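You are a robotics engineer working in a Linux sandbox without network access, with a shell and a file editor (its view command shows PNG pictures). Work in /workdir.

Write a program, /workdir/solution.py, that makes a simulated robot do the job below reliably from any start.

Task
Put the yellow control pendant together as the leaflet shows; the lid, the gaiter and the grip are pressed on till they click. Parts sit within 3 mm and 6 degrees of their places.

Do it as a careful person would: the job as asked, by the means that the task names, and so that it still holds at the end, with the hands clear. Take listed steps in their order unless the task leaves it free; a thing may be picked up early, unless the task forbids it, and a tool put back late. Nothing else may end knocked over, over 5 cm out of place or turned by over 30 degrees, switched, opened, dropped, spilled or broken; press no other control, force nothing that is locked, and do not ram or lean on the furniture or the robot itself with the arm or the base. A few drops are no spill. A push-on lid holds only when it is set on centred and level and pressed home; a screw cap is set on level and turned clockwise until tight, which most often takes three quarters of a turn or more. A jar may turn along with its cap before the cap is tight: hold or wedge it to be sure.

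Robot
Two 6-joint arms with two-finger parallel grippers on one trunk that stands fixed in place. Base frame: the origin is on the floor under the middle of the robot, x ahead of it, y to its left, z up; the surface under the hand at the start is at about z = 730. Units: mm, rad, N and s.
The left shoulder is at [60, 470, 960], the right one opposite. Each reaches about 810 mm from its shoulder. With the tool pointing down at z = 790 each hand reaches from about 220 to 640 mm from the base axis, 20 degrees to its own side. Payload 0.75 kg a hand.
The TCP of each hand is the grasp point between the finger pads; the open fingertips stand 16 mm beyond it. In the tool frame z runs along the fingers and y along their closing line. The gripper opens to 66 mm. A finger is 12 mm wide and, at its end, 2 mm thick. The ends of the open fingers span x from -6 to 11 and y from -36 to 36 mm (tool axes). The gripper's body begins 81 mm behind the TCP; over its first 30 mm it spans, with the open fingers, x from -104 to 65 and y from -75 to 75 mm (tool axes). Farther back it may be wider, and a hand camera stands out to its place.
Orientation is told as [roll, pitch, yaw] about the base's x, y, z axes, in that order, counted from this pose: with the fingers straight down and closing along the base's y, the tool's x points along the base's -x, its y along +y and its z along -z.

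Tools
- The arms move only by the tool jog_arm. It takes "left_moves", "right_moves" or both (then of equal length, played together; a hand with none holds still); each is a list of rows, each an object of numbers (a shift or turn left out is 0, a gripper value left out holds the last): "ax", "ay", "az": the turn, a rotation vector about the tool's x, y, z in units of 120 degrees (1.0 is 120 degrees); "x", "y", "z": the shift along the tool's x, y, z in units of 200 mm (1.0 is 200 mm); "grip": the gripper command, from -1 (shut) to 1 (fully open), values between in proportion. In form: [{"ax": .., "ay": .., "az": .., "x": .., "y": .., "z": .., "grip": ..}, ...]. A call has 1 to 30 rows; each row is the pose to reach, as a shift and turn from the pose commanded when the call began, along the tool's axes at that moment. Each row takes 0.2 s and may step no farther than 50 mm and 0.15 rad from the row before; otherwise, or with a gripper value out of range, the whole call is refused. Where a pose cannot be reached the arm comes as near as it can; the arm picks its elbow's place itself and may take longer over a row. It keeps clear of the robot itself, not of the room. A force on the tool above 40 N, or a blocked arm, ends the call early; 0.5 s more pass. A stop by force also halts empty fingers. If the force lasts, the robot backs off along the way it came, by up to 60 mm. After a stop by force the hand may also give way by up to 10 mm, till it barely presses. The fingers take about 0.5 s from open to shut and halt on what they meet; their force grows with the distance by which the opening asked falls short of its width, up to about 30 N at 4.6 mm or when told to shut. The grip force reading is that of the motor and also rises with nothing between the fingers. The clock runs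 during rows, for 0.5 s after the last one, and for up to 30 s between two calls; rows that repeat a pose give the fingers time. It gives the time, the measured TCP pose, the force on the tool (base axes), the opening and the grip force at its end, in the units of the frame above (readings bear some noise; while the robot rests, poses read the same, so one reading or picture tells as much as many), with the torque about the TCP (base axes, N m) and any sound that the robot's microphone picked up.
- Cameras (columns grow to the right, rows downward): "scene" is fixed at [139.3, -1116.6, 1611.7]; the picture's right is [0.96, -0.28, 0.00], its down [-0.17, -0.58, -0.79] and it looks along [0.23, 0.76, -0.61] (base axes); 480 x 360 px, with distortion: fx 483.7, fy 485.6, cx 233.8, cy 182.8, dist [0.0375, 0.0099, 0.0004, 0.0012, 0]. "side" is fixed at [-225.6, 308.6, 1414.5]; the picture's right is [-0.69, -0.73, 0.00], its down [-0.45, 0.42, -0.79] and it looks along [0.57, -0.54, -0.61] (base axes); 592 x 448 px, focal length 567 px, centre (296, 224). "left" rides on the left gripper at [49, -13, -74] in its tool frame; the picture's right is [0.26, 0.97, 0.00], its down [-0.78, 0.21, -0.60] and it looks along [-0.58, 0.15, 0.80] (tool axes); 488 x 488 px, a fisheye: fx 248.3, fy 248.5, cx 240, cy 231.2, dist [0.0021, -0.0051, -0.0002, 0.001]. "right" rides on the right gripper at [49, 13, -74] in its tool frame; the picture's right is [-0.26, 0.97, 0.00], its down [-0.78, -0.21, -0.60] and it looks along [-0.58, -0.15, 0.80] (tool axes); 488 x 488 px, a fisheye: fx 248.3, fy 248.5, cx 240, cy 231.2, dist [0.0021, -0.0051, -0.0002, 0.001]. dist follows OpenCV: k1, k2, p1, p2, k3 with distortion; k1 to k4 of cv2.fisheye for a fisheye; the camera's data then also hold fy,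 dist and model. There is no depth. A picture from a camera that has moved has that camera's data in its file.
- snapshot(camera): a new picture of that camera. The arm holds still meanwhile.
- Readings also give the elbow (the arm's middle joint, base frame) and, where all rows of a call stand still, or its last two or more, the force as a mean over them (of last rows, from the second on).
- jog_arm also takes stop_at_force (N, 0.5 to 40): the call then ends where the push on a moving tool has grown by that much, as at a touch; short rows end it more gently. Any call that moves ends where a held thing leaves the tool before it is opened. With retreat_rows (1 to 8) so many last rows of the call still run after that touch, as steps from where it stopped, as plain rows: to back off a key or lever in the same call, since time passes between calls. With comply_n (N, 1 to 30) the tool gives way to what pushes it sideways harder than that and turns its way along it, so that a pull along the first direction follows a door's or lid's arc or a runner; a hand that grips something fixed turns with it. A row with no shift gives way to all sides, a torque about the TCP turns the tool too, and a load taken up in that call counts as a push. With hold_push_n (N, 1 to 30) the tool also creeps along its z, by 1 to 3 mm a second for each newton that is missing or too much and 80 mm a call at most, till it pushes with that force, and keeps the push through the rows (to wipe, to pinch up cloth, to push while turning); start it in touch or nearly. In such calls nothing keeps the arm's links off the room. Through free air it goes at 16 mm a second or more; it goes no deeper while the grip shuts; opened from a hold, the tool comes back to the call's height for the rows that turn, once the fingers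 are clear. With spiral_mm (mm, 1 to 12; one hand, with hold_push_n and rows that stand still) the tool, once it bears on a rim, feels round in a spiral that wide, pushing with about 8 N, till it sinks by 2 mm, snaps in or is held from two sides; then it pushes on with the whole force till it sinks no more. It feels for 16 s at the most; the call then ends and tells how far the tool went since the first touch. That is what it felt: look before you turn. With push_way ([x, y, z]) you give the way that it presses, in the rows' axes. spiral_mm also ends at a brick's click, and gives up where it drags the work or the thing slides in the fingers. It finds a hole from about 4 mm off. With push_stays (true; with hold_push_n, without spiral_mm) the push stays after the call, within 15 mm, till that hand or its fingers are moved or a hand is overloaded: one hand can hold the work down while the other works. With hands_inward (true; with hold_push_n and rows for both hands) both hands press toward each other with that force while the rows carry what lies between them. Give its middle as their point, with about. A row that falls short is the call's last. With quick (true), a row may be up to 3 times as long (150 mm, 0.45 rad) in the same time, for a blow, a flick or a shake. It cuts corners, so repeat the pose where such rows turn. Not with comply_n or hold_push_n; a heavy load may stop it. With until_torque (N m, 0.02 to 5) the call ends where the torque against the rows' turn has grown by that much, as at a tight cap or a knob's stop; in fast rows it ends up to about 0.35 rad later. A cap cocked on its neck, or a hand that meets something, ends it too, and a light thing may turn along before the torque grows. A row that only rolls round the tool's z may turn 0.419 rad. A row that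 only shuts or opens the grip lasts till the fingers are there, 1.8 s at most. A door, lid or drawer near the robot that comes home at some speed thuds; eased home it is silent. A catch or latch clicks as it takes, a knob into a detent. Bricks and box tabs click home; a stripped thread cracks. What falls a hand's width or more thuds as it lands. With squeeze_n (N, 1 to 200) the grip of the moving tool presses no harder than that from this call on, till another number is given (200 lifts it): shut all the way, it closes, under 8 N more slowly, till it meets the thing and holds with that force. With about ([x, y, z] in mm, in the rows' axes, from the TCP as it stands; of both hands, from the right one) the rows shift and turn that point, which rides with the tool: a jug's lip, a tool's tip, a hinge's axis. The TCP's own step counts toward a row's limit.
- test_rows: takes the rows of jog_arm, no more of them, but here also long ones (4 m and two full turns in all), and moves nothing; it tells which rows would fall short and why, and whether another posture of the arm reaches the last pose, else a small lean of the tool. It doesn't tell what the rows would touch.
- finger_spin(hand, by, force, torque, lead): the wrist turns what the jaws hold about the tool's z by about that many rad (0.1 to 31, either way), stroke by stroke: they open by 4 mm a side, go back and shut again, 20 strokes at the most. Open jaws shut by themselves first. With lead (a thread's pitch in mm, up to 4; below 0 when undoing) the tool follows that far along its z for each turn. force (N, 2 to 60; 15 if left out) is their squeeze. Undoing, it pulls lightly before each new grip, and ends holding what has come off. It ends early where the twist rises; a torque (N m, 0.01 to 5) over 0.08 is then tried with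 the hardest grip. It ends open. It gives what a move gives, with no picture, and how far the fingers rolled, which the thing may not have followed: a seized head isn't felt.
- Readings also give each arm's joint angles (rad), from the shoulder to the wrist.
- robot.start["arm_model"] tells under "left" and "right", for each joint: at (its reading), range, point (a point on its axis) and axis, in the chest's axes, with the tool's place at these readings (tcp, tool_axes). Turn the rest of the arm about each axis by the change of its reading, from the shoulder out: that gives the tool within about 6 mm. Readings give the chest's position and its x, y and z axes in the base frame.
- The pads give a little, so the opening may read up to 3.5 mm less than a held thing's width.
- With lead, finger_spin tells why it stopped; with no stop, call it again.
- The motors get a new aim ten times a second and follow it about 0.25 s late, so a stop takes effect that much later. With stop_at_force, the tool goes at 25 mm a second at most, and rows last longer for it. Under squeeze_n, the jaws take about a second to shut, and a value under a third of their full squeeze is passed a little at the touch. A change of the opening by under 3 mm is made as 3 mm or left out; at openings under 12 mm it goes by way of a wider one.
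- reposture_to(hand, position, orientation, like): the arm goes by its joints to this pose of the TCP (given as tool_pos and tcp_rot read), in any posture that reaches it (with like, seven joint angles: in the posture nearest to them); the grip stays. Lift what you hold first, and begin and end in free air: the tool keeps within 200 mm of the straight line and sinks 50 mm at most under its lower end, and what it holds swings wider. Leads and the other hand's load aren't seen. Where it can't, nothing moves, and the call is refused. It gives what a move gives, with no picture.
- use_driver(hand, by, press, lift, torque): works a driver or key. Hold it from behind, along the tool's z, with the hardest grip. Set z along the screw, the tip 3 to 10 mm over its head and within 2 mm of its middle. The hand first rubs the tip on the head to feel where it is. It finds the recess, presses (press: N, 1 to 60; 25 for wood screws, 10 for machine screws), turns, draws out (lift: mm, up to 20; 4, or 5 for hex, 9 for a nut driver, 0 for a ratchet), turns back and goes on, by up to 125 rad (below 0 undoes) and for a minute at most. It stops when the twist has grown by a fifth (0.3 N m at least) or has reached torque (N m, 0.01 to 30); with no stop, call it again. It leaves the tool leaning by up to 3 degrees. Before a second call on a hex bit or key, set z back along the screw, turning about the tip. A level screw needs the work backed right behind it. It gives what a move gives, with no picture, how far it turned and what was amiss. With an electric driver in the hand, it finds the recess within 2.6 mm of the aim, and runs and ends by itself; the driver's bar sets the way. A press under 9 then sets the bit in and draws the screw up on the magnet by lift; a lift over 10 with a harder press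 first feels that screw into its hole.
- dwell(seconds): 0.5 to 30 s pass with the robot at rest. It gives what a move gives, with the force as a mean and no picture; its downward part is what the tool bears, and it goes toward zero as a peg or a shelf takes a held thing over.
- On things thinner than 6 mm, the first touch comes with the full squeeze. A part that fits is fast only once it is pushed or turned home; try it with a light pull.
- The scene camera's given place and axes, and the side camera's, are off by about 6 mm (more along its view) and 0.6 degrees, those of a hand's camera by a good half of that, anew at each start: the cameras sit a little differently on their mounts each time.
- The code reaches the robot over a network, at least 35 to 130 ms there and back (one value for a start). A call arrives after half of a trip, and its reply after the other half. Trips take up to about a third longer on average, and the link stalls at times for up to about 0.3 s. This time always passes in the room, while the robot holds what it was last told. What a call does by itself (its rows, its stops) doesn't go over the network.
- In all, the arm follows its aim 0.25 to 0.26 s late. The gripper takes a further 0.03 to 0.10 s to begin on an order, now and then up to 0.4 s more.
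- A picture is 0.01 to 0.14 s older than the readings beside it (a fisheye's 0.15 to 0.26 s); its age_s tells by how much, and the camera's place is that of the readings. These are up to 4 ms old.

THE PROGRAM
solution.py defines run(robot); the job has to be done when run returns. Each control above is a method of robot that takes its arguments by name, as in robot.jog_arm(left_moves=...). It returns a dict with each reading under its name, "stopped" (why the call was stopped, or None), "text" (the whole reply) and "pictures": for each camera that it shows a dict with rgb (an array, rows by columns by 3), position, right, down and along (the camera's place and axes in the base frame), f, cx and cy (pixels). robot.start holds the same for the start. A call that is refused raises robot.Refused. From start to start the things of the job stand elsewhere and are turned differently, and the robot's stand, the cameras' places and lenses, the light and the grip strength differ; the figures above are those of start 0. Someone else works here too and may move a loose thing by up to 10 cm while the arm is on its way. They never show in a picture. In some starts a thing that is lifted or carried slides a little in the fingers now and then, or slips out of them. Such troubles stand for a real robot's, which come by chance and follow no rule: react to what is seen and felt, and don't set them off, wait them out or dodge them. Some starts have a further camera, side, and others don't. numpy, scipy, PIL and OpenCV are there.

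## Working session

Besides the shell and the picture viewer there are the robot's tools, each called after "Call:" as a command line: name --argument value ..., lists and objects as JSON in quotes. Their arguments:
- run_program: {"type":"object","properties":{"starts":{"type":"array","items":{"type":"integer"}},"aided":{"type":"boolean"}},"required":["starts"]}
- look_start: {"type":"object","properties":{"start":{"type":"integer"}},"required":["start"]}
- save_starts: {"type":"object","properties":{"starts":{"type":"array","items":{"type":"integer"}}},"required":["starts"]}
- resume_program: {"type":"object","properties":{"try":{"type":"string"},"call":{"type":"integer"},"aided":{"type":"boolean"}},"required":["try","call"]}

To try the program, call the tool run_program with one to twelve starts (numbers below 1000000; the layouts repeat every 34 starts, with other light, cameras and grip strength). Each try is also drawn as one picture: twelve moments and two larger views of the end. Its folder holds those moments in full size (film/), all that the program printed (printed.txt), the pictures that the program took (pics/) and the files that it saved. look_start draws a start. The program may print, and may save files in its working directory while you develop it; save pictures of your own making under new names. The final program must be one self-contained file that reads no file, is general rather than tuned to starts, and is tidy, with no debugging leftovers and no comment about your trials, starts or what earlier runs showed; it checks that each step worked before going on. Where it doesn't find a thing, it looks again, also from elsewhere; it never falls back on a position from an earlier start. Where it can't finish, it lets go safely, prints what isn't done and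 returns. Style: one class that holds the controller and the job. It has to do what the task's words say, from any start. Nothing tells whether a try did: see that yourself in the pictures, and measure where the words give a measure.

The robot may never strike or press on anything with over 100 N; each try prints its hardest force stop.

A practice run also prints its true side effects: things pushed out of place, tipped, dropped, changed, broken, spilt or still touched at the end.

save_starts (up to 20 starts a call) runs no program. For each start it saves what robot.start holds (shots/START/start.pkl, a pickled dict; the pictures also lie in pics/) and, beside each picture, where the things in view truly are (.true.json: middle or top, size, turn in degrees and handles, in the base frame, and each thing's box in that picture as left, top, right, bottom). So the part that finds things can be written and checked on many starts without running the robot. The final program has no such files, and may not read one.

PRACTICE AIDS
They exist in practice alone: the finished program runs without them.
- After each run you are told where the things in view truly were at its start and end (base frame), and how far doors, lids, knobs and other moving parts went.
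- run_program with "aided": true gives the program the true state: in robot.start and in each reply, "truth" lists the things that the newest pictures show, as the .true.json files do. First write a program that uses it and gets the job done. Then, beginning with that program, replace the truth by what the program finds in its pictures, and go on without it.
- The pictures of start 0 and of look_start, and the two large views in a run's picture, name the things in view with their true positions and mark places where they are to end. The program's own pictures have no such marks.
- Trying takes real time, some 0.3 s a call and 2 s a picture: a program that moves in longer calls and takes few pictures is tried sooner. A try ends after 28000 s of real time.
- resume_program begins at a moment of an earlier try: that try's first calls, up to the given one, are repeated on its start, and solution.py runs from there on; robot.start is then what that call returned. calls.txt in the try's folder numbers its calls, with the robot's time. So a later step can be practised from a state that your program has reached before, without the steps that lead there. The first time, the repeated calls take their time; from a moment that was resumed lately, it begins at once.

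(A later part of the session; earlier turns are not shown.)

Call:
run_program --starts '[0]' --aided true

```text
start 0: the program ran to its end; ended at 22 s after 21 calls; force stops 0; side effects: none; picture: runs/003_start0/film.png
truly, at the start (base frame, mm): pendant case middle [457.0, -210.0, 754.0], turned -91.0 degrees; slot grommet middle [482.0, -45.0, 739.0], turned 117.0 degrees; damper ring middle [422.0, -397.0, 736.0], turned 44.0 degrees; slot grommet middle [324.0, -331.0, 739.0], turned -62.0 degrees; damper ring middle [335.0, -393.0, 736.0], turned 25.0 degrees; joystick board middle [613.0, 96.0, 771.0], turned -99.0 degrees; rubber keypad middle [557.0, -278.0, 744.0], turned 163.0 degrees; lid gasket middle [545.0, 58.0, 744.0], turned -93.0 degrees; clamp collar middle [305.0, -183.0, 734.0], turned -87.0 degrees; pendant lid middle [341.0, 84.0, 738.0], turned -71.0 degrees; stick gaiter middle [503.0, -376.0, 747.0], turned 86.0 degrees; stick grip middle [372.0, -192.0, 743.0], turned 31.0 degrees; wooden board rest middle [507.0, 60.0, 736.0], turned -93.0 degrees; pendant leaflet middle [746.0, -259.0, 863.0], turned -82.0 degrees
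truly, at the end (base frame, mm): pendant case middle [457.0, -210.0, 754.0], turned -91.0 degrees; slot grommet middle [482.0, -45.0, 739.0], turned 117.0 degrees; damper ring middle [422.0, -397.0, 736.0], turned 44.0 degrees; slot grommet middle [324.0, -331.0, 739.0], turned -62.0 degrees; damper ring middle [335.0, -393.0, 736.0], turned 25.0 degrees; joystick board middle [613.0, 96.0, 771.0], turned -99.0 degrees; rubber keypad middle [557.0, -278.0, 744.0], turned 163.0 degrees; lid gasket middle [545.0, 58.0, 744.0], turned -93.0 degrees; clamp collar middle [305.0, -183.0, 734.0], turned -87.0 degrees; pendant lid middle [341.0, 84.0, 738.0], turned -71.0 degrees; stick gaiter middle [503.0, -376.0, 747.0], turned 86.0 degrees; stick grip middle [372.0, -192.0, 743.0], turned 31.0 degrees; pendant leaflet middle [746.0, -259.0, 863.0], turned -82.0 degrees; wooden board rest middle [507.0, 60.0, 736.0], turned -93.0 degrees
ilt': 0, 'foot_top_z': [730.0, 742.0]}, {'name': 'pendant leaflet', 'centre': [746.0, -259.0, 863.0], 'size': [420.0, 193.0, 265.0], 'yaw': -82.0, 'tilt': 0, 'foot_top_z': [730.0, 995.0]}]
['Refused', 'start']
go left [ 300.  200. 1000.] [0. 0. 0.] -> [300.5, 200.3, 998.9] [-0.002, 0.007, 0.001] [0.7, -1.9, 1.3] None [] 2.3
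time: 2.3
left_tool_pos: [300.5, 200.3, 998.9]
left_tcp_rot: [-0.002, 0.007, 0.001]
left_ft_force: [0.7, -1.9, 1.3]
left_mean force: [1.72, -1.98, 0.67]
left_moment: [0.06, 0.03, 0.0]
left_grip_width: 66.0
left_grasp_force: 0.2
left_joint angles: [0.838, 0.028, 0.0, 1.744, 0.007, 1.374, 0.838]
left_elbow: [105.1, 420.1, 1258.0]
right_tool_pos: [335.4, -365.3, 979.1]
right_tcp_rot: [-0.005, 0.014, 0.002]
right_ft_force: [0.6, 0.2, 0.6]
right_mean force: [0.3, 0.05, 0.15]
right_moment: [0.0, 0.03, 0.01]
right_grip_width: 66.0
right_grasp_force: 0.0
right_joint angles: [0.363, -0.162, 0.0, 2.026, 0.002, 1.293, 0.36]
right_elbow: [70.0, -465.9, 1266.0]
left joints allow a turn about the tool's z of: [3.84, -2.094]
chest position: [-0.1, 0.2, 960.2]
chest axes: [[1.0, 0.0, 0.0], [0.0, 1.0, 0.0], [0.0, 0.0, 1.0]]
go right [ 600. -240.  980.] [ 0.   -0.3   0.14] -> [601.2, -240.0, 978.9] [-0.003, -0.286, 0.133] [-2.3, -1.5, 0.3] None [] 5.1
go right [ 640. -130.  960.] [ 0.   -0.35  0.14] -> [620.5, -181.9, 966.7] [-0.002, -0.312, 0.147] [-2.5, -1.1, -0.6] None [] 6.6
go right [ 650. -240.  960.] [ 0.   -0.35  0.14] -> [631.2, -295.0, 953.2] [-0.002, -0.297, 0.136] [6.3, 1.6, 0.9] None [] 8.6
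go right [ 665. -350.  960.] [ 0.   -0.35  0.14] -> [644.9, -406.3, 953.1] [0.005, -0.299, 0.134] [5.1, 0.5, 0.4] None [] 10.6
go right [ 620. -350.  880.] [ 0.   -0.35  0.14] -> [596.4, -407.2, 877.5] [0.005, -0.304, 0.138] [3.2, 0.7, 0.0] None [] 12.4
go right [ 605. -240.  880.] [ 0.   -0.35  0.14] -> [580.2, -293.5, 887.2] [-0.002, -0.318, 0.143] [-2.9, -0.8, -0.3] None [] 14.4
go right [ 590. -130.  880.] [ 0.   -0.35  0.14] -> [565.8, -185.1, 888.8] [-0.007, -0.318, 0.146] [-3.2, -2.1, -0.2] None [] 16.4
go right [ 560. -140.  820.] [ 0.   -0.35  0.14] -> [538.7, -194.5, 823.7] [-0.011, -0.312, 0.143] [2.7, 1.3, -0.4] None [] 18.0
go right [ 575. -240.  820.] [ 0.   -0.35  0.14] -> [550.2, -292.8, 821.2] [-0.007, -0.305, 0.138] [3.6, 1.0, -1.5] None [] 19.8
go right [ 590. -350.  820.] [ 0.   -0.35  0.14] -> [563.8, -402.3, 823.7] [0.004, -0.305, 0.138] [2.9, 1.2, -1.1] None [] 21.8
taken
dict_keys(['stopped', 'text', 'taken', 'truth', 'pictures'])
```

```bash
cd /workdir; ls -R runs/003_start0; cat runs/003_start0/calls.txt | cut -c1-200; head -c 1500 runs/003_start0/printed.txt
```

```text
runs/003_start0:
calls.txt
film
film.png
log.pkl
pics
printed.txt
solution.py

runs/003_start0/film:
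00_0s.png
01_0s.png
02_5s.png
03_5s.png
04_11s.png
05_11s.png
06_16s.png
07_16s.png
08_22s.png
09_22s.png
10_22s.png
11_22s.png

runs/003_start0/pics:
000_left.json
000_left.png
000_right.json
000_right.png
000_scene.json
000_scene.png
000_side.json
000_side.png
004_right.json
004_right.png
006_right.json
006_right.png
008_right.json
008_right.png
011_right.json
011_right.png
013_right.json
013_right.png
015_right.json
015_right.png
018_right.json
018_right.png
020_right.json
020_right.png
022_right.json
022_right.png
025_right.json
025_right.png
1 2.3 s jog_arm
2 5.1 s jog_arm
3 5.3 s snapshot
4 6.6 s jog_arm
5 6.7 s snapshot
6 8.6 s jog_arm
7 8.7 s snapshot
8 10.6 s jog_arm
9 10.7 s snapshot
10 12.4 s jog_arm
11 12.6 s snapshot
12 14.4 s jog_arm
13 14.6 s snapshot
14 16.4 s jog_arm
15 16.5 s snapshot
16 18.0 s jog_arm
17 18.1 s snapshot
18 19.8 s jog_arm
19 19.9 s snapshot
20 21.8 s jog_arm
21 21.9 s snapshot
[{'name': 'pendant case', 'centre': [457.0, -210.0, 754.0], 'size': [220.0, 96.0, 48.0], 'yaw': -91.0, 'tilt': 0, 'foot_top_z': [730.0, 778.0]}, {'name': 'slot grommet', 'centre': [482.0, -45.0, 739.0], 'size': [15.0, 24.0, 18.0], 'yaw': 117.0, 'tilt': 0, 'foot_top_z': [730.0, 748.0]}, {'name': 'damper ring', 'centre': [422.0, -397.0, 736.0], 'size': [16.0, 16.0, 12.0], 'yaw': 44.0, 'tilt': 0, 'foot_top_z': [730.0, 742.0]}, {'name': 'slot grommet', 'centre': [324.0, -331.0, 739.0], 'size': [15.0, 24.0, 18.0], 'yaw': -62.0, 'tilt': 0, 'foot_top_z': [730.0, 748.0]}, {'name': 'damper ring', 'centre': [335.0, -393.0, 736.0], 'size': [16.0, 16.0, 12.0], 'yaw': 25.0, 'tilt': 0, 'foot_top_z': [730.0, 742.0]}, {'name': 'joystick board', 'centre': [613.0, 96.0, 771.0], 'size': [142.0, 36.0, 75.0], 'yaw': -99.0, 'tilt': 21, 'foot_top_z': [730.0, 813.0]}, {'name': 'rubber keypad',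 'centre': [557.0, -278.0, 744.0], 'size': [46.0, 26.0, 28.0], 'yaw': 163.0, 'tilt': 0, 'foot_top_z': [730.0, 758.0]}, {'name': 'lid gasket', 'centre': [545.0, 58.0, 744.0], 'size': [186.0, 54.0, 4.0], 'yaw': -93.0, 'tilt': 0, 'foot_top_z': [742.0, 746.0]}, {'name': 'clamp collar', 'centre': [305.0, -183.0, 734.0], 'size': [51.0, 51.0, 9.0], 'yaw': -87.0, 'tilt': 0, 'foot_top_z': [730.0, 739.0]}, {'name': 'pendant lid', 'centre': [341.0, 84.0, 738.0], 'size': [186.0, 54.0, 16.0], 'yaw': -71.0, 'tilt': 0, 'foot_top_z': [730.0, 746.0]}, {'name': 'stick gaiter', 'centre': [503.0, -376.0, 747.0], 'size': [44.0, 44.
```

View /workdir/runs/003_start0/film.png

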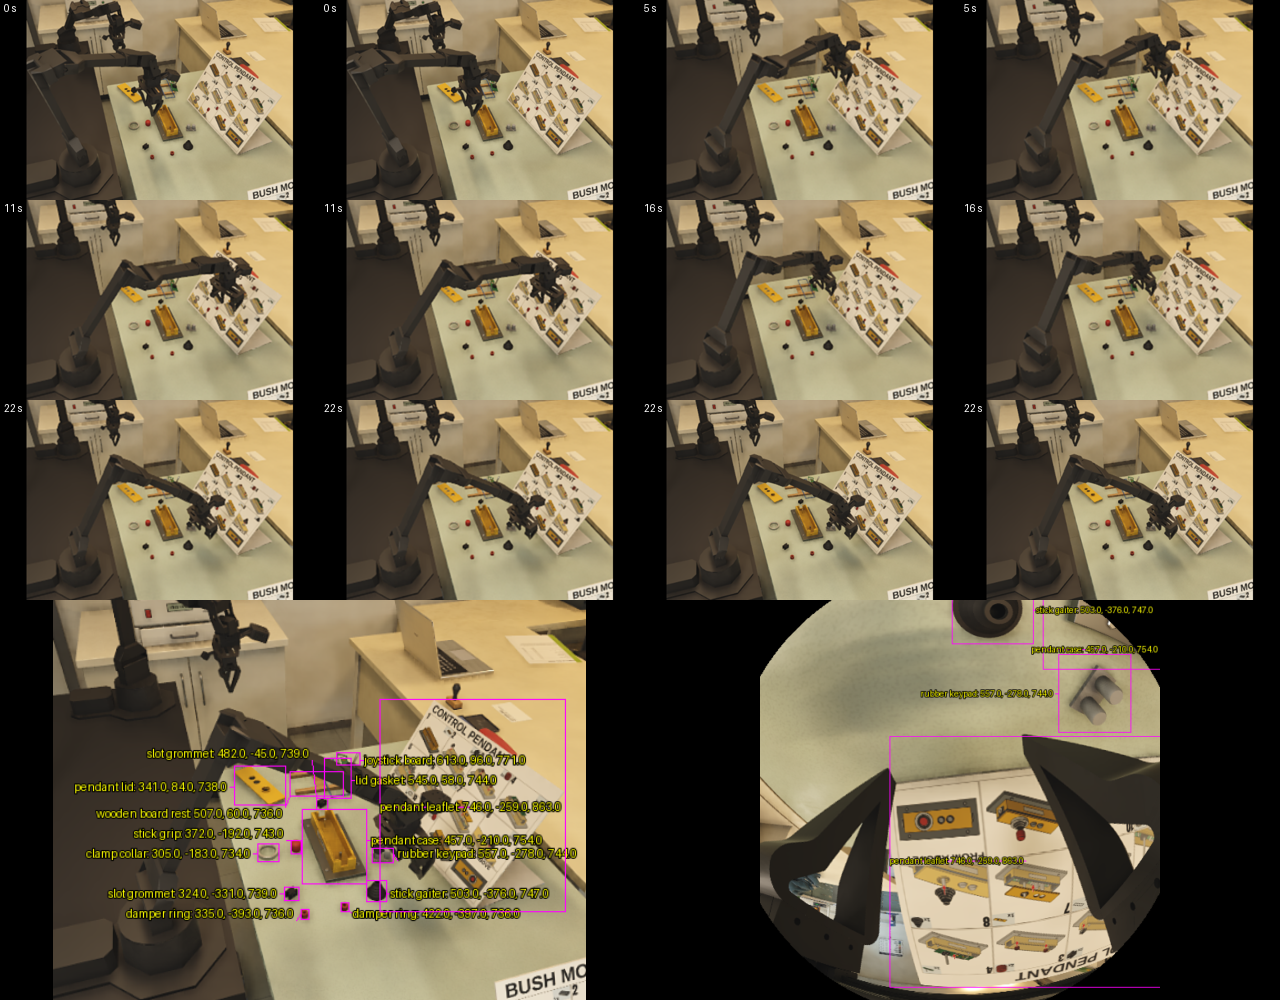

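```bash
cd /workdir; cat > dv.py <<'E'
import numpy as np, cv2, json, glob, pickle
from scipy.spatial.transform import Rotation as Rot
def loadpic(f):
    f=f[:-4] if f.endswith('.png') else f
    d=json.load(open(f+'.json')); d['rgb']=cv2.imread(f+'.png')[:,:,::-1].copy(); return d
def camR(p): return np.array([p['right'],p['down'],p['along']],float).T
def projc(p,X):
    X=np.asarray(X,float)
    fx=p['f'];fy=p.get('fy',fx)
    if p.get('model')=='fisheye':
        r=np.hypot(X[...,0],X[...,1])+1e-12; th=np.arctan2(r,X[...,2]); k=p['dist']; t2=th*th
        s=th*(1+t2*(k[0]+t2*(k[1]+t2*(k[2]+t2*k[3]))))/r
        return np.stack([fx*s*X[...,0]+p['cx'],fy*s*X[...,1]+p['cy']],-1)
    x=X[...,0]/X[...,2];y=X[...,1]/X[...,2]
    if 'dist' in p:
        k1,k2,p1,p2,k3=p['dist']; r2=x*x+y*y; s=1+r2*(k1+r2*(k2+r2*k3))
        x,y=x*s+2*p1*x*y+p2*(r2+2*x*x),y*s+p1*(r2+2*y*y)+2*p2*x*y
    return np.stack([fx*x+p['cx'],fy*y+p['cy']],-1)
def proj(p,X): return projc(p,(np.asarray(X,float)-np.array(p['position']))@camR(p))
def plane(p,o,u,v,nu,nv,s):
    a,b=np.meshgrid((np.arange(nu)-nu/2)*s,(np.arange(nv)-nv/2)*s)
    X=np.array(o)+a[...,None]*np.array(u)+b[...,None]*np.array(v)
    q=proj(p,X).astype(np.float32)
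    return cv2.remap(p['rgb'],q[...,0],q[...,1],cv2.INTER_CUBIC)
def save(f,im): cv2.imwrite(f,np.ascontiguousarray(im[:,:,::-1]) if im.ndim==3 else im)
def tile(ims,n):
    h=max(i.shape[0] for i in ims); w=max(i.shape[1] for i in ims)
    out=np.zeros((h*((len(ims)+n-1)//n),w*n,3),np.uint8)
    for k,i in enumerate(ims):
        if i.ndim==2: i=np.dstack([i]*3)
        out[k//n*h:k//n*h+i.shape[0],k%n*w:k%n*w+i.shape[1]]=i
    return out
def up(im,s): return cv2.resize(im,None,fx=s,fy=s,interpolation=cv2.INTER_CUBIC)
E
python3 -c "
from dv import *
fs=sorted(glob.glob('runs/003_start0/pics/0[0-9][0-9]_right.png'))[1:]
ims=[loadpic(f)['rgb'][::-1,::-1] for f in fs]
save('v/a.png',tile(ims,4))
"
```

```text
(no output)
```

View /workdir/v/a.png

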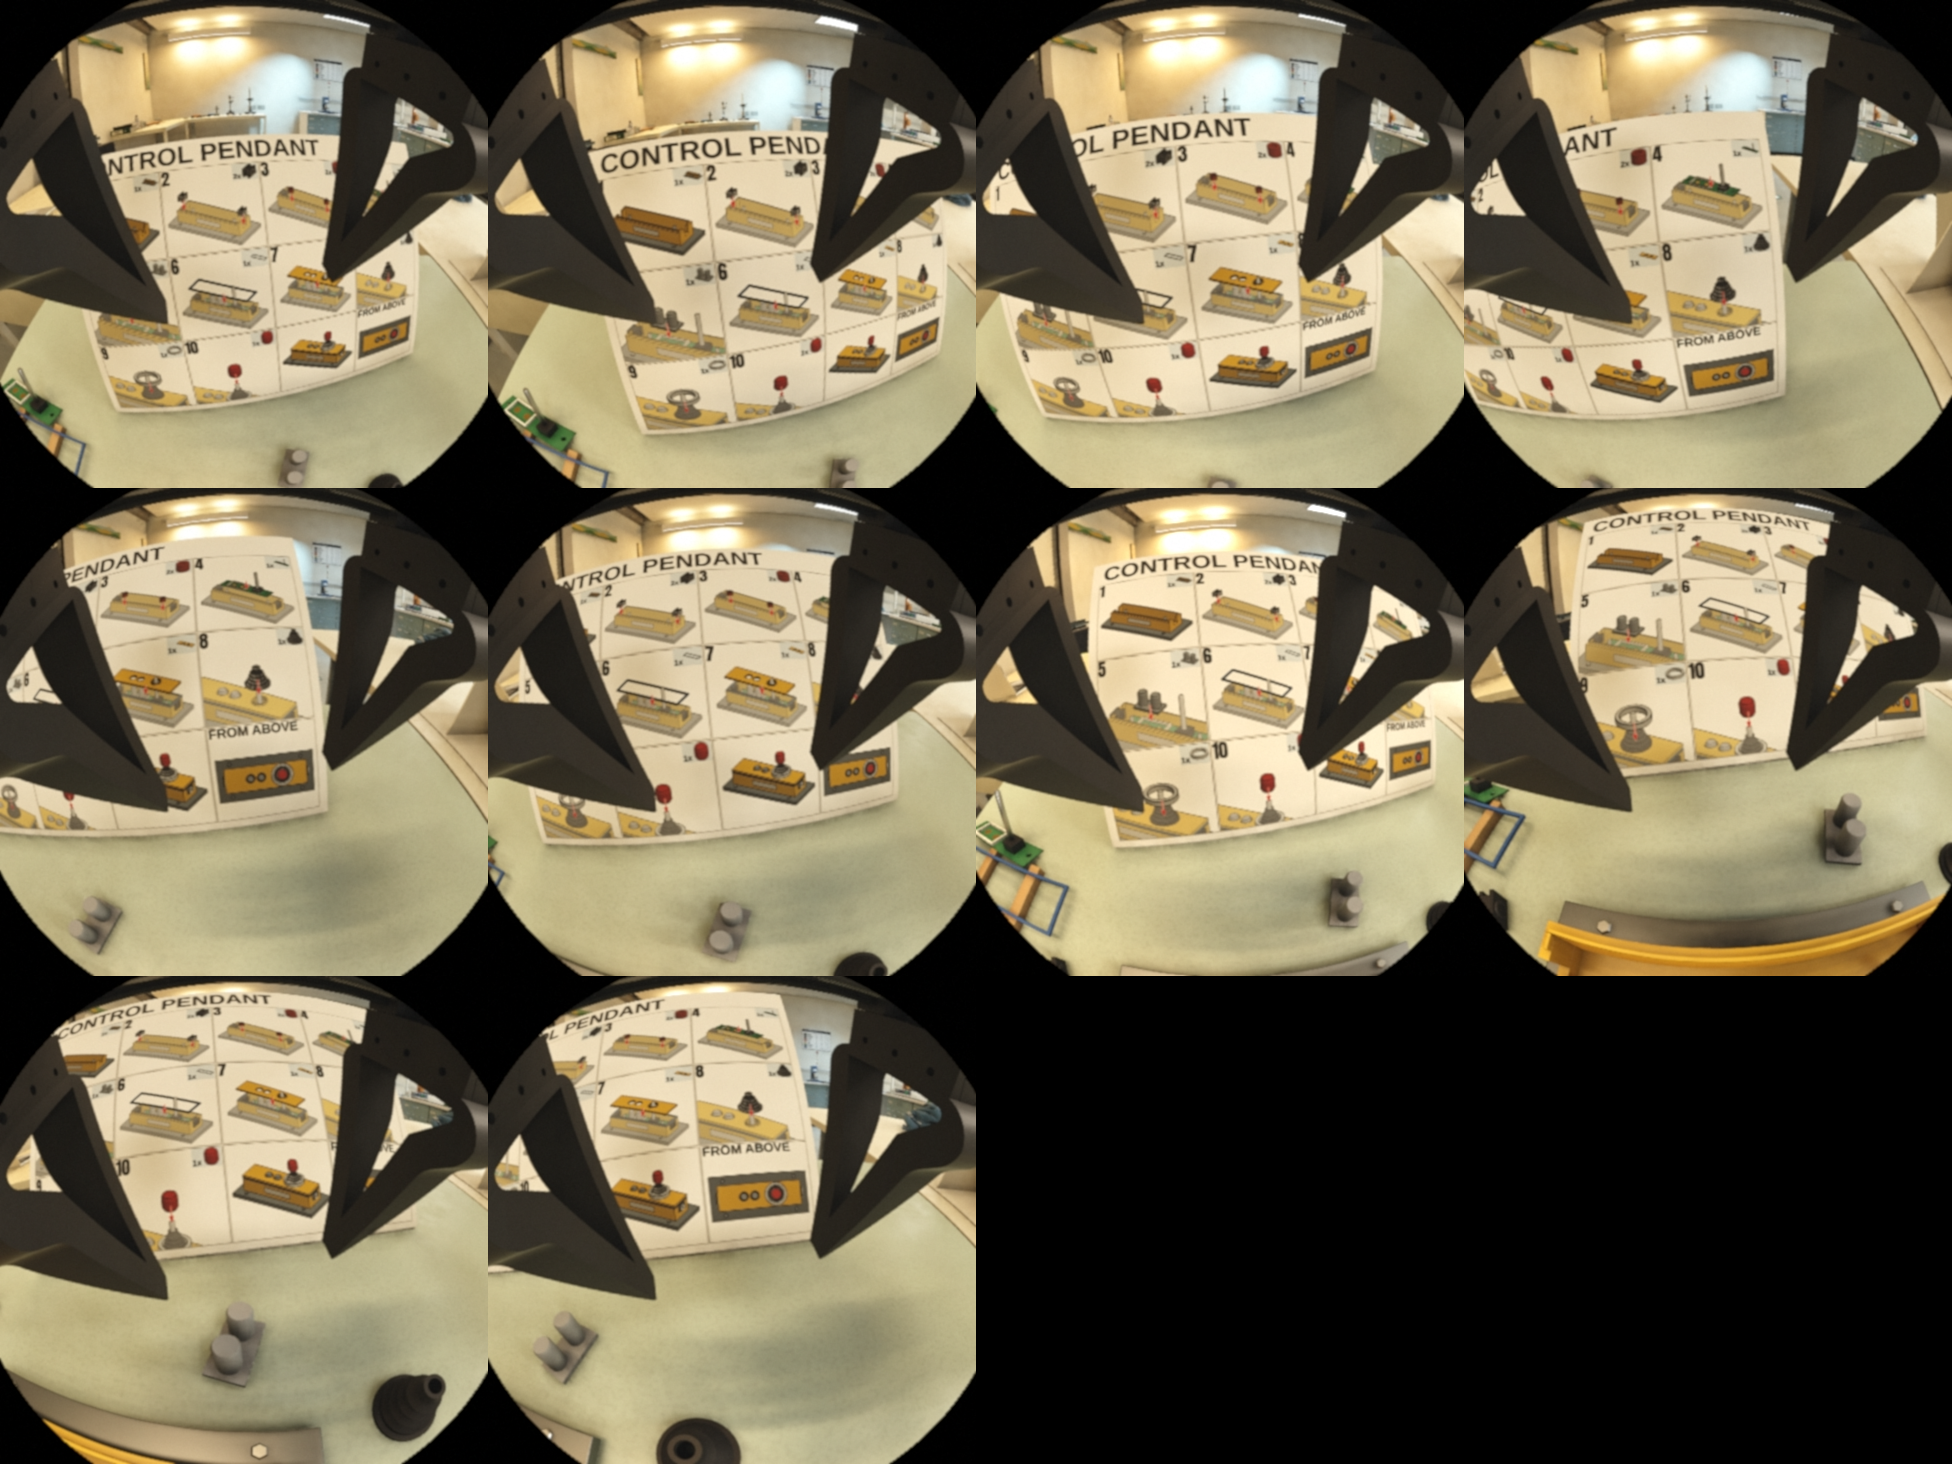

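```bash
cd /workdir; cat > base.py <<'E'
import numpy as np, pickle, time
from scipy.spatial.transform import Rotation as Rot
R0=np.diag([-1.,1,-1])
def Rof(rpy): return Rot.from_euler('xyz',rpy).as_matrix()@R0
def rpyof(R): return Rot.from_matrix(R@R0).as_euler('xyz')
class Dev:
    def __init__(s,robot):
        s.robot=robot; s.r=dict(robot.start); s.log=[]; s.truth=robot.start.get('truth')
    def pose(s,h): return np.array(s.r[h+'_tool_pos'],float),Rof(s.r[h+'_tcp_rot'])
    def upd(s,r):
        s.r.update({k:v for k,v in r.items() if k!='pictures'}); return r
    def rel(s,h,dp,dR=np.eye(3),grip=None,step=35,hold=2,**kw):
        p0,Ra=s.pose(h)
        d=Ra.T@np.array(dp,float); w=Ra.T@Rot.from_matrix(dR).as_rotvec()
        n=min(30-hold,int(max(np.linalg.norm(d)/step,np.linalg.norm(w)/0.12))+1)
        rows=[]
        for i in list(range(1,n+1))+[n]*hold:
            t=i/n
            rows.append(dict(zip(['x','y','z','ax','ay','az'],[float(v) for v in list(d*t/200)+list(w*t/2.0944)])))
            if grip is not None: rows[-1]['grip']=grip
        return s.upd(s.robot.jog_arm(**{h+'_moves':rows},**kw))
    def go(s,h,p,R,grip=None,it=2,tol=3,**kw):
        for k in range(it):
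            p0,Ra=s.pose(h)
            if k and np.linalg.norm(p-p0)<tol: break
            r=s.rel(h,np.array(p)-p0,R@Ra.T,grip,**kw)
        print('go',h,np.round(p,1),rpyof(R).round(3),'->',r[h+'_tool_pos'],r[h+'_tcp_rot'],r[h+'_ft_force'],r['stopped'],r['time'])
        return r
    def snap(s,c,tag=''):
        r=s.robot.snapshot(camera=c)
        s.log.append(dict(tag=tag,cam=c,pic=r['pictures'][c],r={k:v for k,v in s.r.items() if k not in('pictures','arm_model')},truth=r.get('truth')))
        return r['pictures'][c]
    def dump(s): pickle.dump(s.log,open('log.pkl','wb'))
    def thing(s,n,i=0): return [t for t in s.truth if t['name']==n][i]
E
cat > solution.py <<'E'
import sys; sys.path.insert(0,'/workdir')
from base import *
def run(robot):
    d=Dev(robot)
    d.go('left',[300,250,1000],Rof([0,0,0]))
    L=d.thing('pendant leaflet'); c=np.array(L['centre']); a=np.radians(L['yaw']+90)
    fw=np.array([np.cos(a),np.sin(a),0]); lf=np.array([-np.sin(a),np.cos(a),0]); z=np.array([0,0,1.])
    b=c-fw*96; b[2]=730
    upv=fw*193+z*265; upv/=np.linalg.norm(upv); n=np.cross(upv,lf); n=n*np.sign(n[2])
    R=Rof([0,-0.62,a])
    for v,us in [(235,[150,50,-50,-150]),(145,[-150,-50,50,150]),(55,[150,50,-50,-150])]:
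        for u in us:
            q=b+upv*v+lf*u
            p=q+n*62-upv*12-lf*5
            d.go('right',p,R)
            d.snap('right')
    d.dump()
E
```

```text
(no output)
```

Call:
run_program --starts '[28]' --aided true

```text
start 28: the program ran to its end; ended at 39 s after 38 calls; force stops 0; side effects: none; picture: runs/004_start28/film.png
truly, at the start (base frame, mm): pendant case middle [370.0, -210.0, 754.0], turned -90.0 degrees; slot grommet middle [289.0, -158.0, 739.0], turned 173.0 degrees; damper ring middle [271.0, -541.0, 736.0], turned -173.0 degrees; slot grommet middle [286.0, -211.0, 739.0], turned 93.0 degrees; damper ring middle [378.0, -434.0, 736.0], turned 173.0 degrees; joystick board middle [338.0, 10.0, 779.0], turned 106.0 degrees; rubber keypad middle [449.0, -390.0, 744.0], turned 128.0 degrees; lid gasket middle [437.0, 47.0, 744.0], turned -83.0 degrees; clamp collar middle [215.0, -227.0, 734.0], turned -44.0 degrees; pendant lid middle [227.0, 16.0, 738.0], turned -102.0 degrees; stick gaiter middle [288.0, -403.0, 747.0], turned -95.0 degrees; stick grip middle [288.0, -275.0, 743.0], turned -69.0 degrees; wooden board rest middle [399.0, 42.0, 736.0], turned -83.0 degrees; pendant leaflet middle [633.0, -165.0, 863.0], turned -84.0 degrees
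truly, at the end (base frame, mm): pendant case middle [370.0, -210.0, 754.0], turned -90.0 degrees; slot grommet middle [289.0, -158.0, 739.0], turned 173.0 degrees; damper ring middle [271.0, -541.0, 736.0], turned -173.0 degrees; slot grommet middle [286.0, -211.0, 739.0], turned 93.0 degrees; damper ring middle [378.0, -434.0, 736.0], turned 173.0 degrees; joystick board middle [338.0, 10.0, 779.0], turned 106.0 degrees; rubber keypad middle [449.0, -390.0, 744.0], turned 128.0 degrees; lid gasket middle [437.0, 47.0, 744.0], turned -83.0 degrees; clamp collar middle [215.0, -227.0, 734.0], turned -44.0 degrees; pendant lid middle [227.0, 16.0, 738.0], turned -102.0 degrees; stick gaiter middle [288.0, -403.0, 747.0], turned -95.0 degrees; stick grip middle [288.0, -275.0, 743.0], turned -69.0 degrees; pendant leaflet middle [633.0, -165.0, 863.0], turned -84.0 degrees; wooden board rest middle [399.0, 42.0, 736.0], turned -83.0 degrees
go left [ 300  250 1000] [0. 0. 0.] -> [300.2, 251.2, 1000.5] [-0.004, -0.002, 0.0] [1.9, -1.5, 0.5] None 4.0
go right [603.1 -22.3 946.8] [ 0.    -0.62   0.105] -> [590.3, -57.1, 942.9] [-0.014, -0.564, 0.098] [-1.0, -1.5, 0.7] None 8.0
go right [ 613.5 -121.8  946.8] [ 0.    -0.62   0.105] -> [610.1, -119.0, 944.4] [-0.004, -0.613, 0.117] [2.4, 1.9, -0.7] None 10.8
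go right [ 624.  -221.2  946.8] [ 0.    -0.62   0.105] -> [625.6, -223.6, 946.7] [0.011, -0.624, 0.096] [3.7, 1.6, -0.2] None 13.6
go right [ 634.4 -320.7  946.8] [ 0.    -0.62   0.105] -> [633.5, -318.8, 946.6] [-0.009, -0.618, 0.117] [3.4, 0.6, 0.1] None 16.4
go right [ 581.8 -326.2  874. ] [ 0.    -0.62   0.105] -> [583.0, -327.1, 876.4] [-0.002, -0.63, 0.101] [2.1, 0.5, -1.7] None 19.1
go right [ 571.3 -226.8  874. ] [ 0.    -0.62   0.105] -> [570.5, -223.9, 875.4] [0.002, -0.623, 0.105] [-2.0, -0.2, -0.5] None 21.9
go right [ 560.8 -127.3  874. ] [ 0.    -0.62   0.105] -> [562.0, -130.2, 872.8] [-0.003, -0.618, 0.1] [-2.1, -2.1, 0.4] None 24.6
go right [550.4 -27.9 874. ] [ 0.    -0.62   0.105] -> [548.8, -25.2, 871.6] [-0.001, -0.616, 0.108] [-0.8, -1.4, 0.5] None 27.4
go right [497.7 -33.4 801.3] [ 0.    -0.62   0.105] -> [498.7, -34.5, 801.5] [0.005, -0.624, 0.098] [2.8, 2.8, -0.8] None 30.2
go right [ 508.2 -132.9  801.3] [ 0.    -0.62   0.105] -> [507.9, -134.3, 802.5] [0.005, -0.617, 0.096] [1.2, 1.5, -0.8] None 33.0
go right [ 518.6 -232.3  801.3] [ 0.    -0.62   0.105] -> [518.5, -231.1, 801.5] [0.002, -0.62, 0.108] [2.1, 1.7, -1.0] None 35.7
go right [ 529.1 -331.8  801.3] [ 0.    -0.62   0.105] -> [530.1, -333.2, 803.1] [-0.002, -0.623, 0.101] [2.2, 0.7, -0.3] None 38.5
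```

```bash
cd /workdir; cat >> dv.py <<'E'
def pinhole(p,dirc,upc,f,w,h):
    z=np.array(dirc,float); z/=np.linalg.norm(z); x=np.cross(z,upc); x/=np.linalg.norm(x); y=np.cross(z,x)
    a,b=np.meshgrid((np.arange(w)-w/2)/f,(np.arange(h)-h/2)/f)
    q=projc(p,z+a[...,None]*x+b[...,None]*y).astype(np.float32)
    return cv2.remap(p['rgb'],q[...,0],q[...,1],cv2.INTER_CUBIC)
E
python3 -c "
from dv import *
L=pickle.load(open('runs/004_start28/log.pkl','rb'))
ims=[]
for e in L:
    p=e['pic']; R=camR(p)
    ims.append(pinhole(p,[0,-0.25,1],R.T@[0,0,1.],400,480,480))
ims=ims[:4]+ims[4:8][::-1]+ims[8:]
save('v/a.png',tile(ims,4))
"
```

```text
(no output)
```

View /workdir/v/a.png

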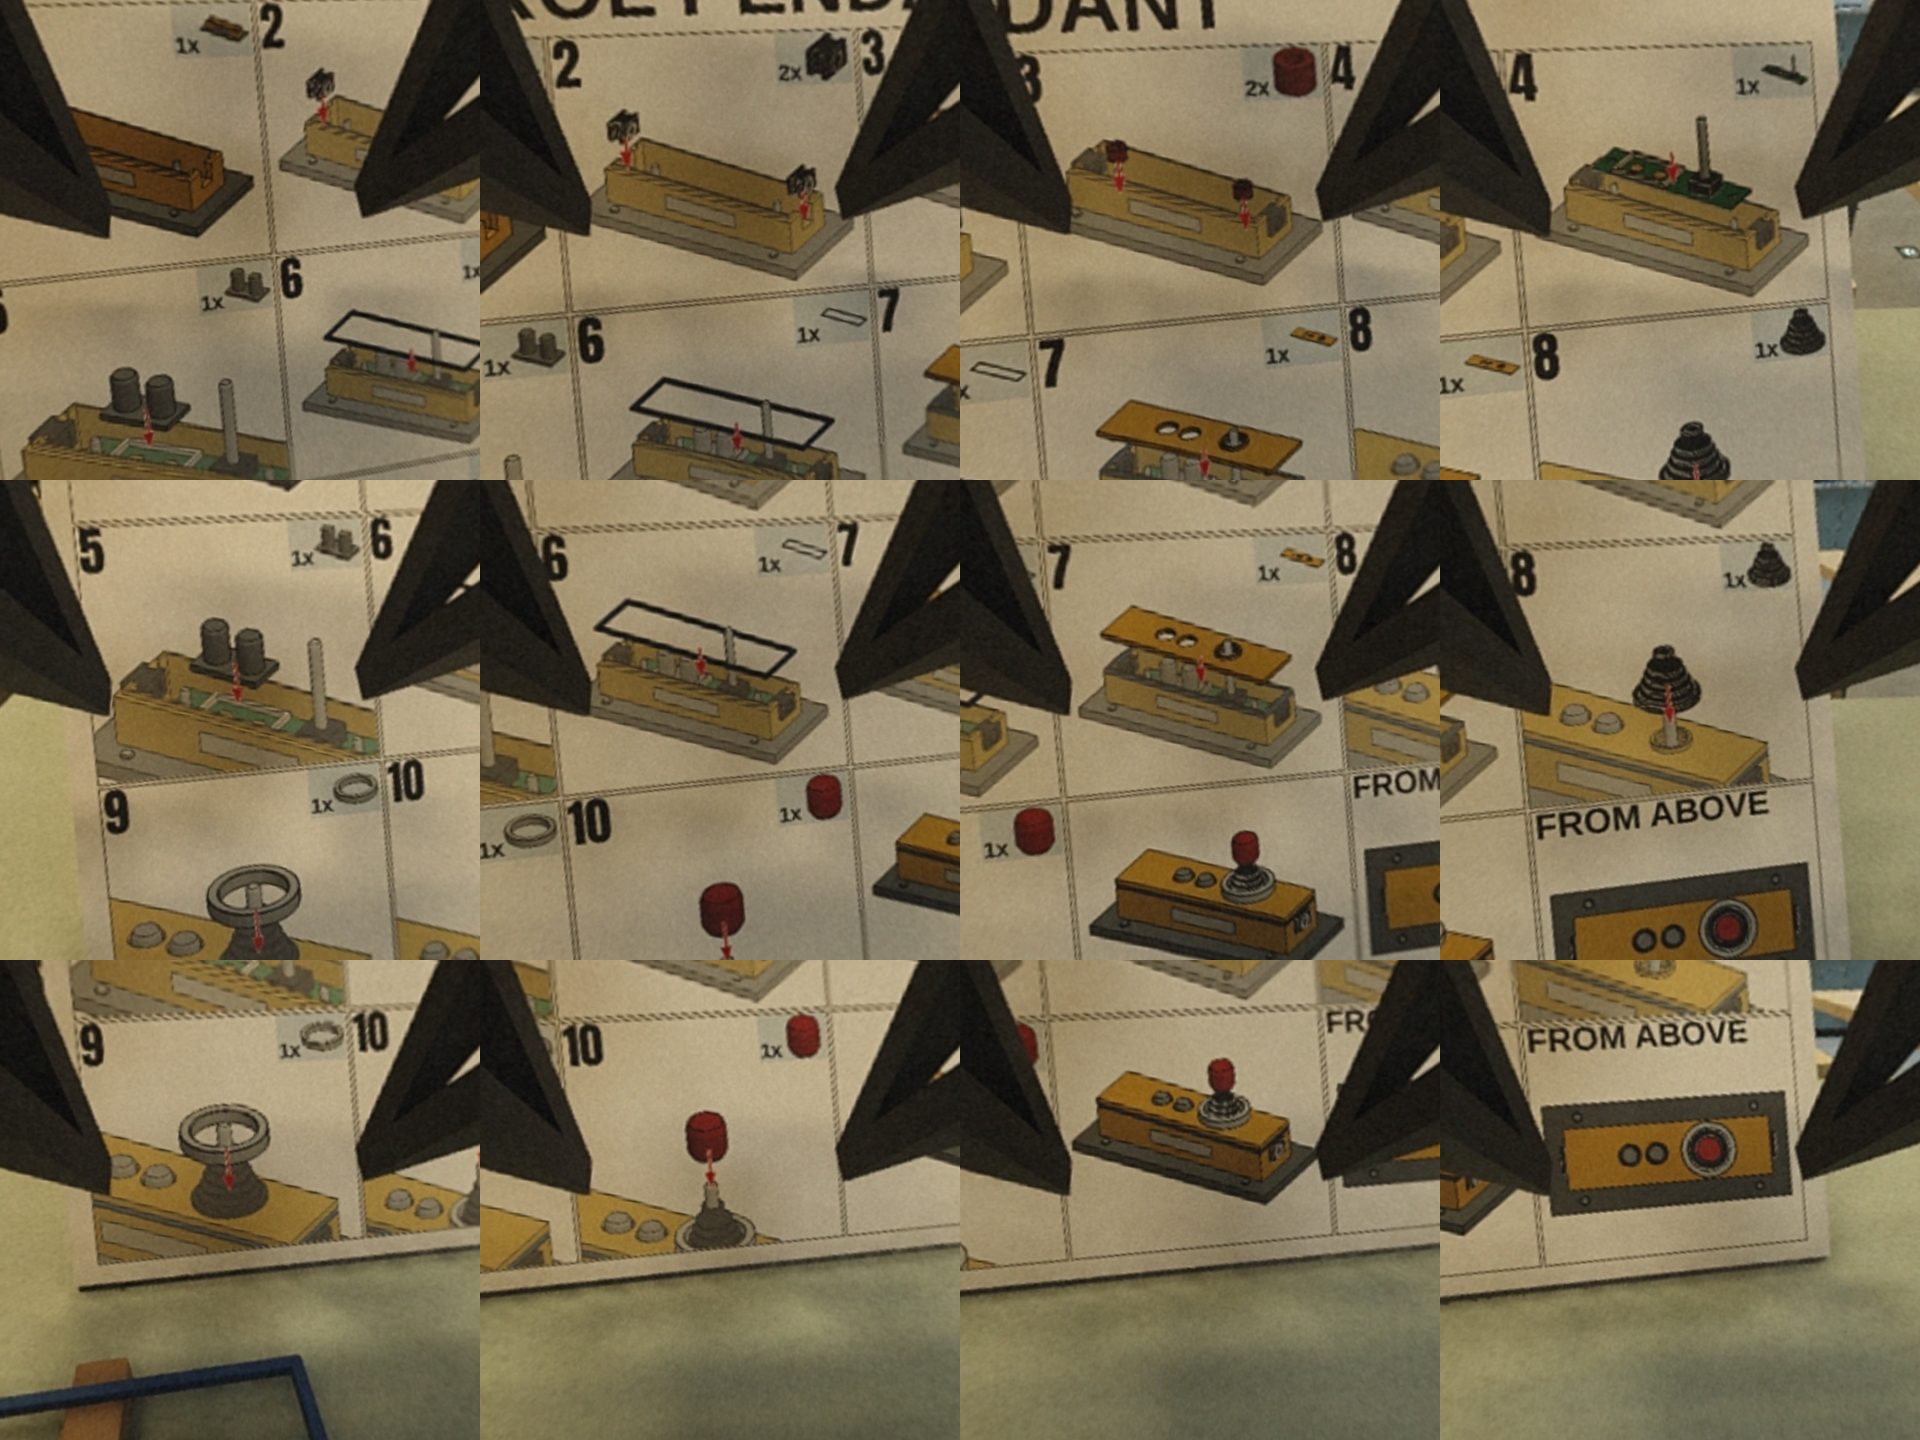

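```bash
cd /workdir; cat > solution.py <<'E'
import sys; sys.path.insert(0,'/workdir')
from base import *
def run(robot):
    d=Dev(robot)
    d.go('left',[300,300,1000],Rof([0,0,0]))
    def view(h,q,yaw,hgt,back,tag,pit=0):
        f=np.array([np.cos(yaw),np.sin(yaw),0])
        p=np.array(q,float)-f*back; p[2]=hgt
        d.go(h,p,Rof([0,pit,yaw]),it=1)
        d.snap(h,tag)
    C=d.thing('pendant case'); c=np.array(C['centre'])
    d.go('right',[c[0],c[1],900],Rof([0,0,0]))
    view('right',c,0,870,-20,'case')
    for y in (70,0,-70):
        view('right',c+[0,y,0],0,810,-25,'case')
        view('right',c+[0,y,0],0,805,50,'case')
    for yaw,y in ((1.57,60),(1.57,0),(1.57,-60),(1.57,-120),(0.7,-90),(-0.7,90),(-1.57,120),(-1.57,60),(-1.57,0),(-1.57,-60)):
        view('right',c+[0,y,0],yaw,808,0,'case')
    for n,i in (('slot grommet',0),('slot grommet',1),('damper ring',0),('rubber keypad',0),('stick gaiter',0),('stick grip',0),('clamp collar',0)):
        t=d.thing(n,i); q=np.array(t['centre'])
        p,R=d.pose('right'); p[2]=860; d.go('right',p,R,it=1)
        d.go('right',[q[0],q[1],860],Rof([0,0,0]),it=1)
        z=t['foot_top_z'][1]+25
        view('right',q,0,z,-30,n)
        view('right',q,0,z-5,10,n)
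        view('right',q,1.0,z-5,10,n)
    p,R=d.pose('right'); p[2]=900; d.go('right',p,R,it=1)
    d.go('right',[330,-380,950],Rof([0,0,0]),it=1)
    for n in ('joystick board','pendant lid','lid gasket'):
        t=d.thing(n); q=np.array(t['centre'])
        p,R=d.pose('left'); p[2]=880; d.go('left',p,R,it=1)
        d.go('left',[q[0],q[1],880],Rof([0,0,0]),it=1)
        view('left',q,0,860,-20,n)
        z=845 if n!='pendant lid' else 780
        for y in (50,-50):
            view('left',q+[0,y,0],0,z,-25,n)
            view('left',q+[0,y,0],0,z,40,n)
        view('left',q+[0,50,0],-1.5,z,30,n)
        view('left',q+[0,-30,0],-1.5,z,0,n)
    d.dump()
E
```

```text
(no output)
```

Call:
run_program --starts '[9]' --aided true

```text
start 9: the program ran to its end; ended at 175 s after 143 calls; force stops 0; side effects: none; picture: runs/005_start9/film.png
truly, at the start (base frame, mm): pendant case middle [420.0, -120.0, 754.0], turned -93.0 degrees; slot grommet middle [305.0, -92.0, 739.0], turned 56.0 degrees; damper ring middle [305.0, -226.0, 736.0], turned -5.0 degrees; slot grommet middle [420.0, -288.0, 739.0], turned 146.0 degrees; damper ring middle [532.0, -399.0, 736.0], turned -166.0 degrees; joystick board middle [400.0, 126.0, 779.0], turned -76.0 degrees; rubber keypad middle [412.0, -349.0, 744.0], turned -92.0 degrees; lid gasket middle [508.0, 139.0, 744.0], turned -88.0 degrees; clamp collar middle [256.0, -299.0, 734.0], turned 2.0 degrees; pendant lid middle [269.0, 81.0, 738.0], turned -102.0 degrees; stick gaiter middle [506.0, -297.0, 747.0], turned -117.0 degrees; stick grip middle [279.0, -152.0, 743.0], turned 17.0 degrees; wooden board rest middle [470.0, 138.0, 736.0], turned -88.0 degrees; pendant leaflet middle [672.0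, -84.0, 863.0], turned -89.0 degrees
truly, at the end (base frame, mm): pendant case middle [420.0, -120.0, 754.0], turned -93.0 degrees; slot grommet middle [305.0, -92.0, 739.0], turned 56.0 degrees; damper ring middle [305.0, -226.0, 736.0], turned -5.0 degrees; slot grommet middle [420.0, -288.0, 739.0], turned 146.0 degrees; damper ring middle [532.0, -399.0, 736.0], turned -166.0 degrees; joystick board middle [400.0, 126.0, 779.0], turned -76.0 degrees; rubber keypad middle [412.0, -349.0, 744.0], turned -93.0 degrees; lid gasket middle [508.0, 139.0, 744.0], turned -88.0 degrees; clamp collar middle [256.0, -299.0, 734.0], turned 2.0 degrees; pendant lid middle [269.0, 81.0, 738.0], turned -102.0 degrees; stick gaiter middle [506.0, -297.0, 747.0], turned -117.0 degrees; stick grip middle [279.0, -152.0, 743.0], turned 17.0 degrees; wooden board rest middle [470.0, 138.0, 736.0], turned -88.0 degrees; pendant leaflet middle [672.0, -84.0, 863.0], turned -89.0 degrees
, 78.4, 851.1] [-0.004, -0.009, 0.002] [-3.4, 2.0, 0.0] None 130.6
go left [360.  76. 845.] [0. 0. 0.] -> [359.6, 75.0, 836.3] [0.014, 0.002, -0.005] [2.4, -2.7, -0.3] None 132.1
go left [397.9 205.9 845. ] [ 0.   0.  -1.5] -> [396.5, 202.1, 846.3] [-0.007, -0.01, -1.496] [1.9, -2.2, -0.9] None 135.8
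go left [400.  96. 845.] [ 0.   0.  -1.5] -> [400.3, 100.6, 851.9] [0.012, -0.011, -1.501] [-2.0, 2.3, -0.9] None 137.7
go left [400.3 100.6 880. ] [ 0.012 -0.011 -1.501] -> [398.8, 102.2, 867.2] [-0.003, 0.011, -1.501] [0.6, 0.4, -1.0] None 139.0
go left [269.  81. 880.] [0. 0. 0.] -> [273.4, 77.7, 884.8] [-0.007, -0.016, 0.003] [1.1, -3.3, -0.1] None 142.7
go left [289.  81. 860.] [0. 0. 0.] -> [285.3, 79.7, 868.2] [-0.007, -0.009, -0.007] [-1.1, 2.0, 0.3] None 143.9
go left [294. 131. 780.] [0. 0. 0.] -> [295.2, 127.7, 781.8] [-0.014, 0.0, 0.002] [0.4, 0.0, 0.3] None 145.6
go left [229. 131. 780.] [0. 0. 0.] -> [230.7, 134.8, 772.7] [0.021, 0.009, 0.0] [1.9, -2.4, -1.9] None 147.1
go left [294.  31. 780.] [0. 0. 0.] -> [291.3, 31.7, 786.0] [-0.003, -0.005, -0.002] [-1.9, 3.0, -0.2] None 149.0
go left [229.  31. 780.] [0. 0. 0.] -> [231.0, 32.1, 771.2] [0.012, 0.0, 0.001] [1.4, -3.1, -2.1] None 150.5
go left [266.9 160.9 780. ] [ 0.   0.  -1.5] -> [264.6, 158.0, 781.5] [-0.007, -0.012, -1.494] [0.8, -1.8, -1.1] None 154.2
go left [269.  51. 780.] [ 0.   0.  -1.5] -> [269.9, 55.3, 784.5] [0.009, -0.005, -1.504] [-0.9, 4.1, 0.7] None 156.1
go left [269.9  55.3 880. ] [ 0.009 -0.005 -1.504] -> [268.8, 56.7, 867.3] [-0.002, 0.021, -1.505] [-0.1, -0.1, -1.8] None 157.9
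go left [508. 139. 880.] [0. 0. 0.] -> [506.7, 135.8, 891.4] [-0.028, 0.002, 0.0] [-4.6, 2.5, -0.7] None 161.5
go left [528. 139. 860.] [0. 0. 0.] -> [527.1, 136.1, 859.7] [0.002, 0.0, 0.002] [-4.2, 3.0, -0.5] None 162.9
go left [533. 189. 845.] [0. 0. 0.] -> [533.7, 192.1, 833.6] [0.007, 0.014, 0.005] [5.0, -2.3, -1.3] None 164.4
go left [468. 189. 845.] [0. 0. 0.] -> [469.1, 189.4, 846.5] [-0.001, -0.006, -0.003] [3.2, -2.4, -0.5] None 165.9
go left [533.  89. 845.] [0. 0. 0.] -> [531.0, 97.7, 855.0] [-0.005, -0.01, -0.002] [-2.4, 1.3, -0.2] None 167.5
go left [468.  89. 845.] [0. 0. 0.] -> [465.1, 89.0, 833.2] [0.01, 0.01, -0.005] [3.4, -3.7, -1.0] None 169.2
go left [505.9 218.9 845. ] [ 0.   0.  -1.5] -> [503.4, 214.2, 845.9] [-0.002, -0.012, -1.496] [4.4, -2.4, -0.9] None 172.9
go left [508. 109. 845.] [ 0.   0.  -1.5] -> [509.6, 112.1, 853.9] [0.007, 0.0, -1.503] [-4.0, 3.6, 0.4] None 174.9
```

```bash
cd /workdir; python3 -c "
from dv import *
L=pickle.load(open('runs/005_start9/log.pkl','rb'))
print([(i,e['tag']) for i,e in enumerate(L)])
ims=[e['pic']['rgb'][::-1,::-1] for e in L]
save('v/a.png',tile(ims[:12],4))
save('v/b.png',tile(ims[12:24],4))
save('v/c.png',tile(ims[24:36],4))
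save('v/d.png',tile(ims[36:48],4))
save('v/e.png',tile(ims[48:60],4))
"
```

```text
[(0, 'case'), (1, 'case'), (2, 'case'), (3, 'case'), (4, 'case'), (5, 'case'), (6, 'case'), (7, 'case'), (8, 'case'), (9, 'case'), (10, 'case'), (11, 'case'), (12, 'case'), (13, 'case'), (14, 'case'), (15, 'case'), (16, 'case'), (17, 'slot grommet'), (18, 'slot grommet'), (19, 'slot grommet'), (20, 'slot grommet'), (21, 'slot grommet'), (22, 'slot grommet'), (23, 'damper ring'), (24, 'damper ring'), (25, 'damper ring'), (26, 'rubber keypad'), (27, 'rubber keypad'), (28, 'rubber keypad'), (29, 'stick gaiter'), (30, 'stick gaiter'), (31, 'stick gaiter'), (32, 'stick grip'), (33, 'stick grip'), (34, 'stick grip'), (35, 'clamp collar'), (36, 'clamp collar'), (37, 'clamp collar'), (38, 'joystick board'), (39, 'joystick board'), (40, 'joystick board'), (41, 'joystick board'), (42, 'joystick board'), (43, 'joystick board'), (44, 'joystick board'), (45, 'pendant lid'), (46, 'pendant lid'), (47, 'pendant lid'), (48, 'pendant lid'), (49, 'pendant lid'), (50, 'pendant lid'), (51, 'pendant lid'), (52, 'lid gasket'), (53, 'lid gasket'), (54, 'lid gasket'), (55, 'lid gasket'), (56, 'lid gasket'), (57, 'lid gasket'), (58, 'lid gasket')]
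```

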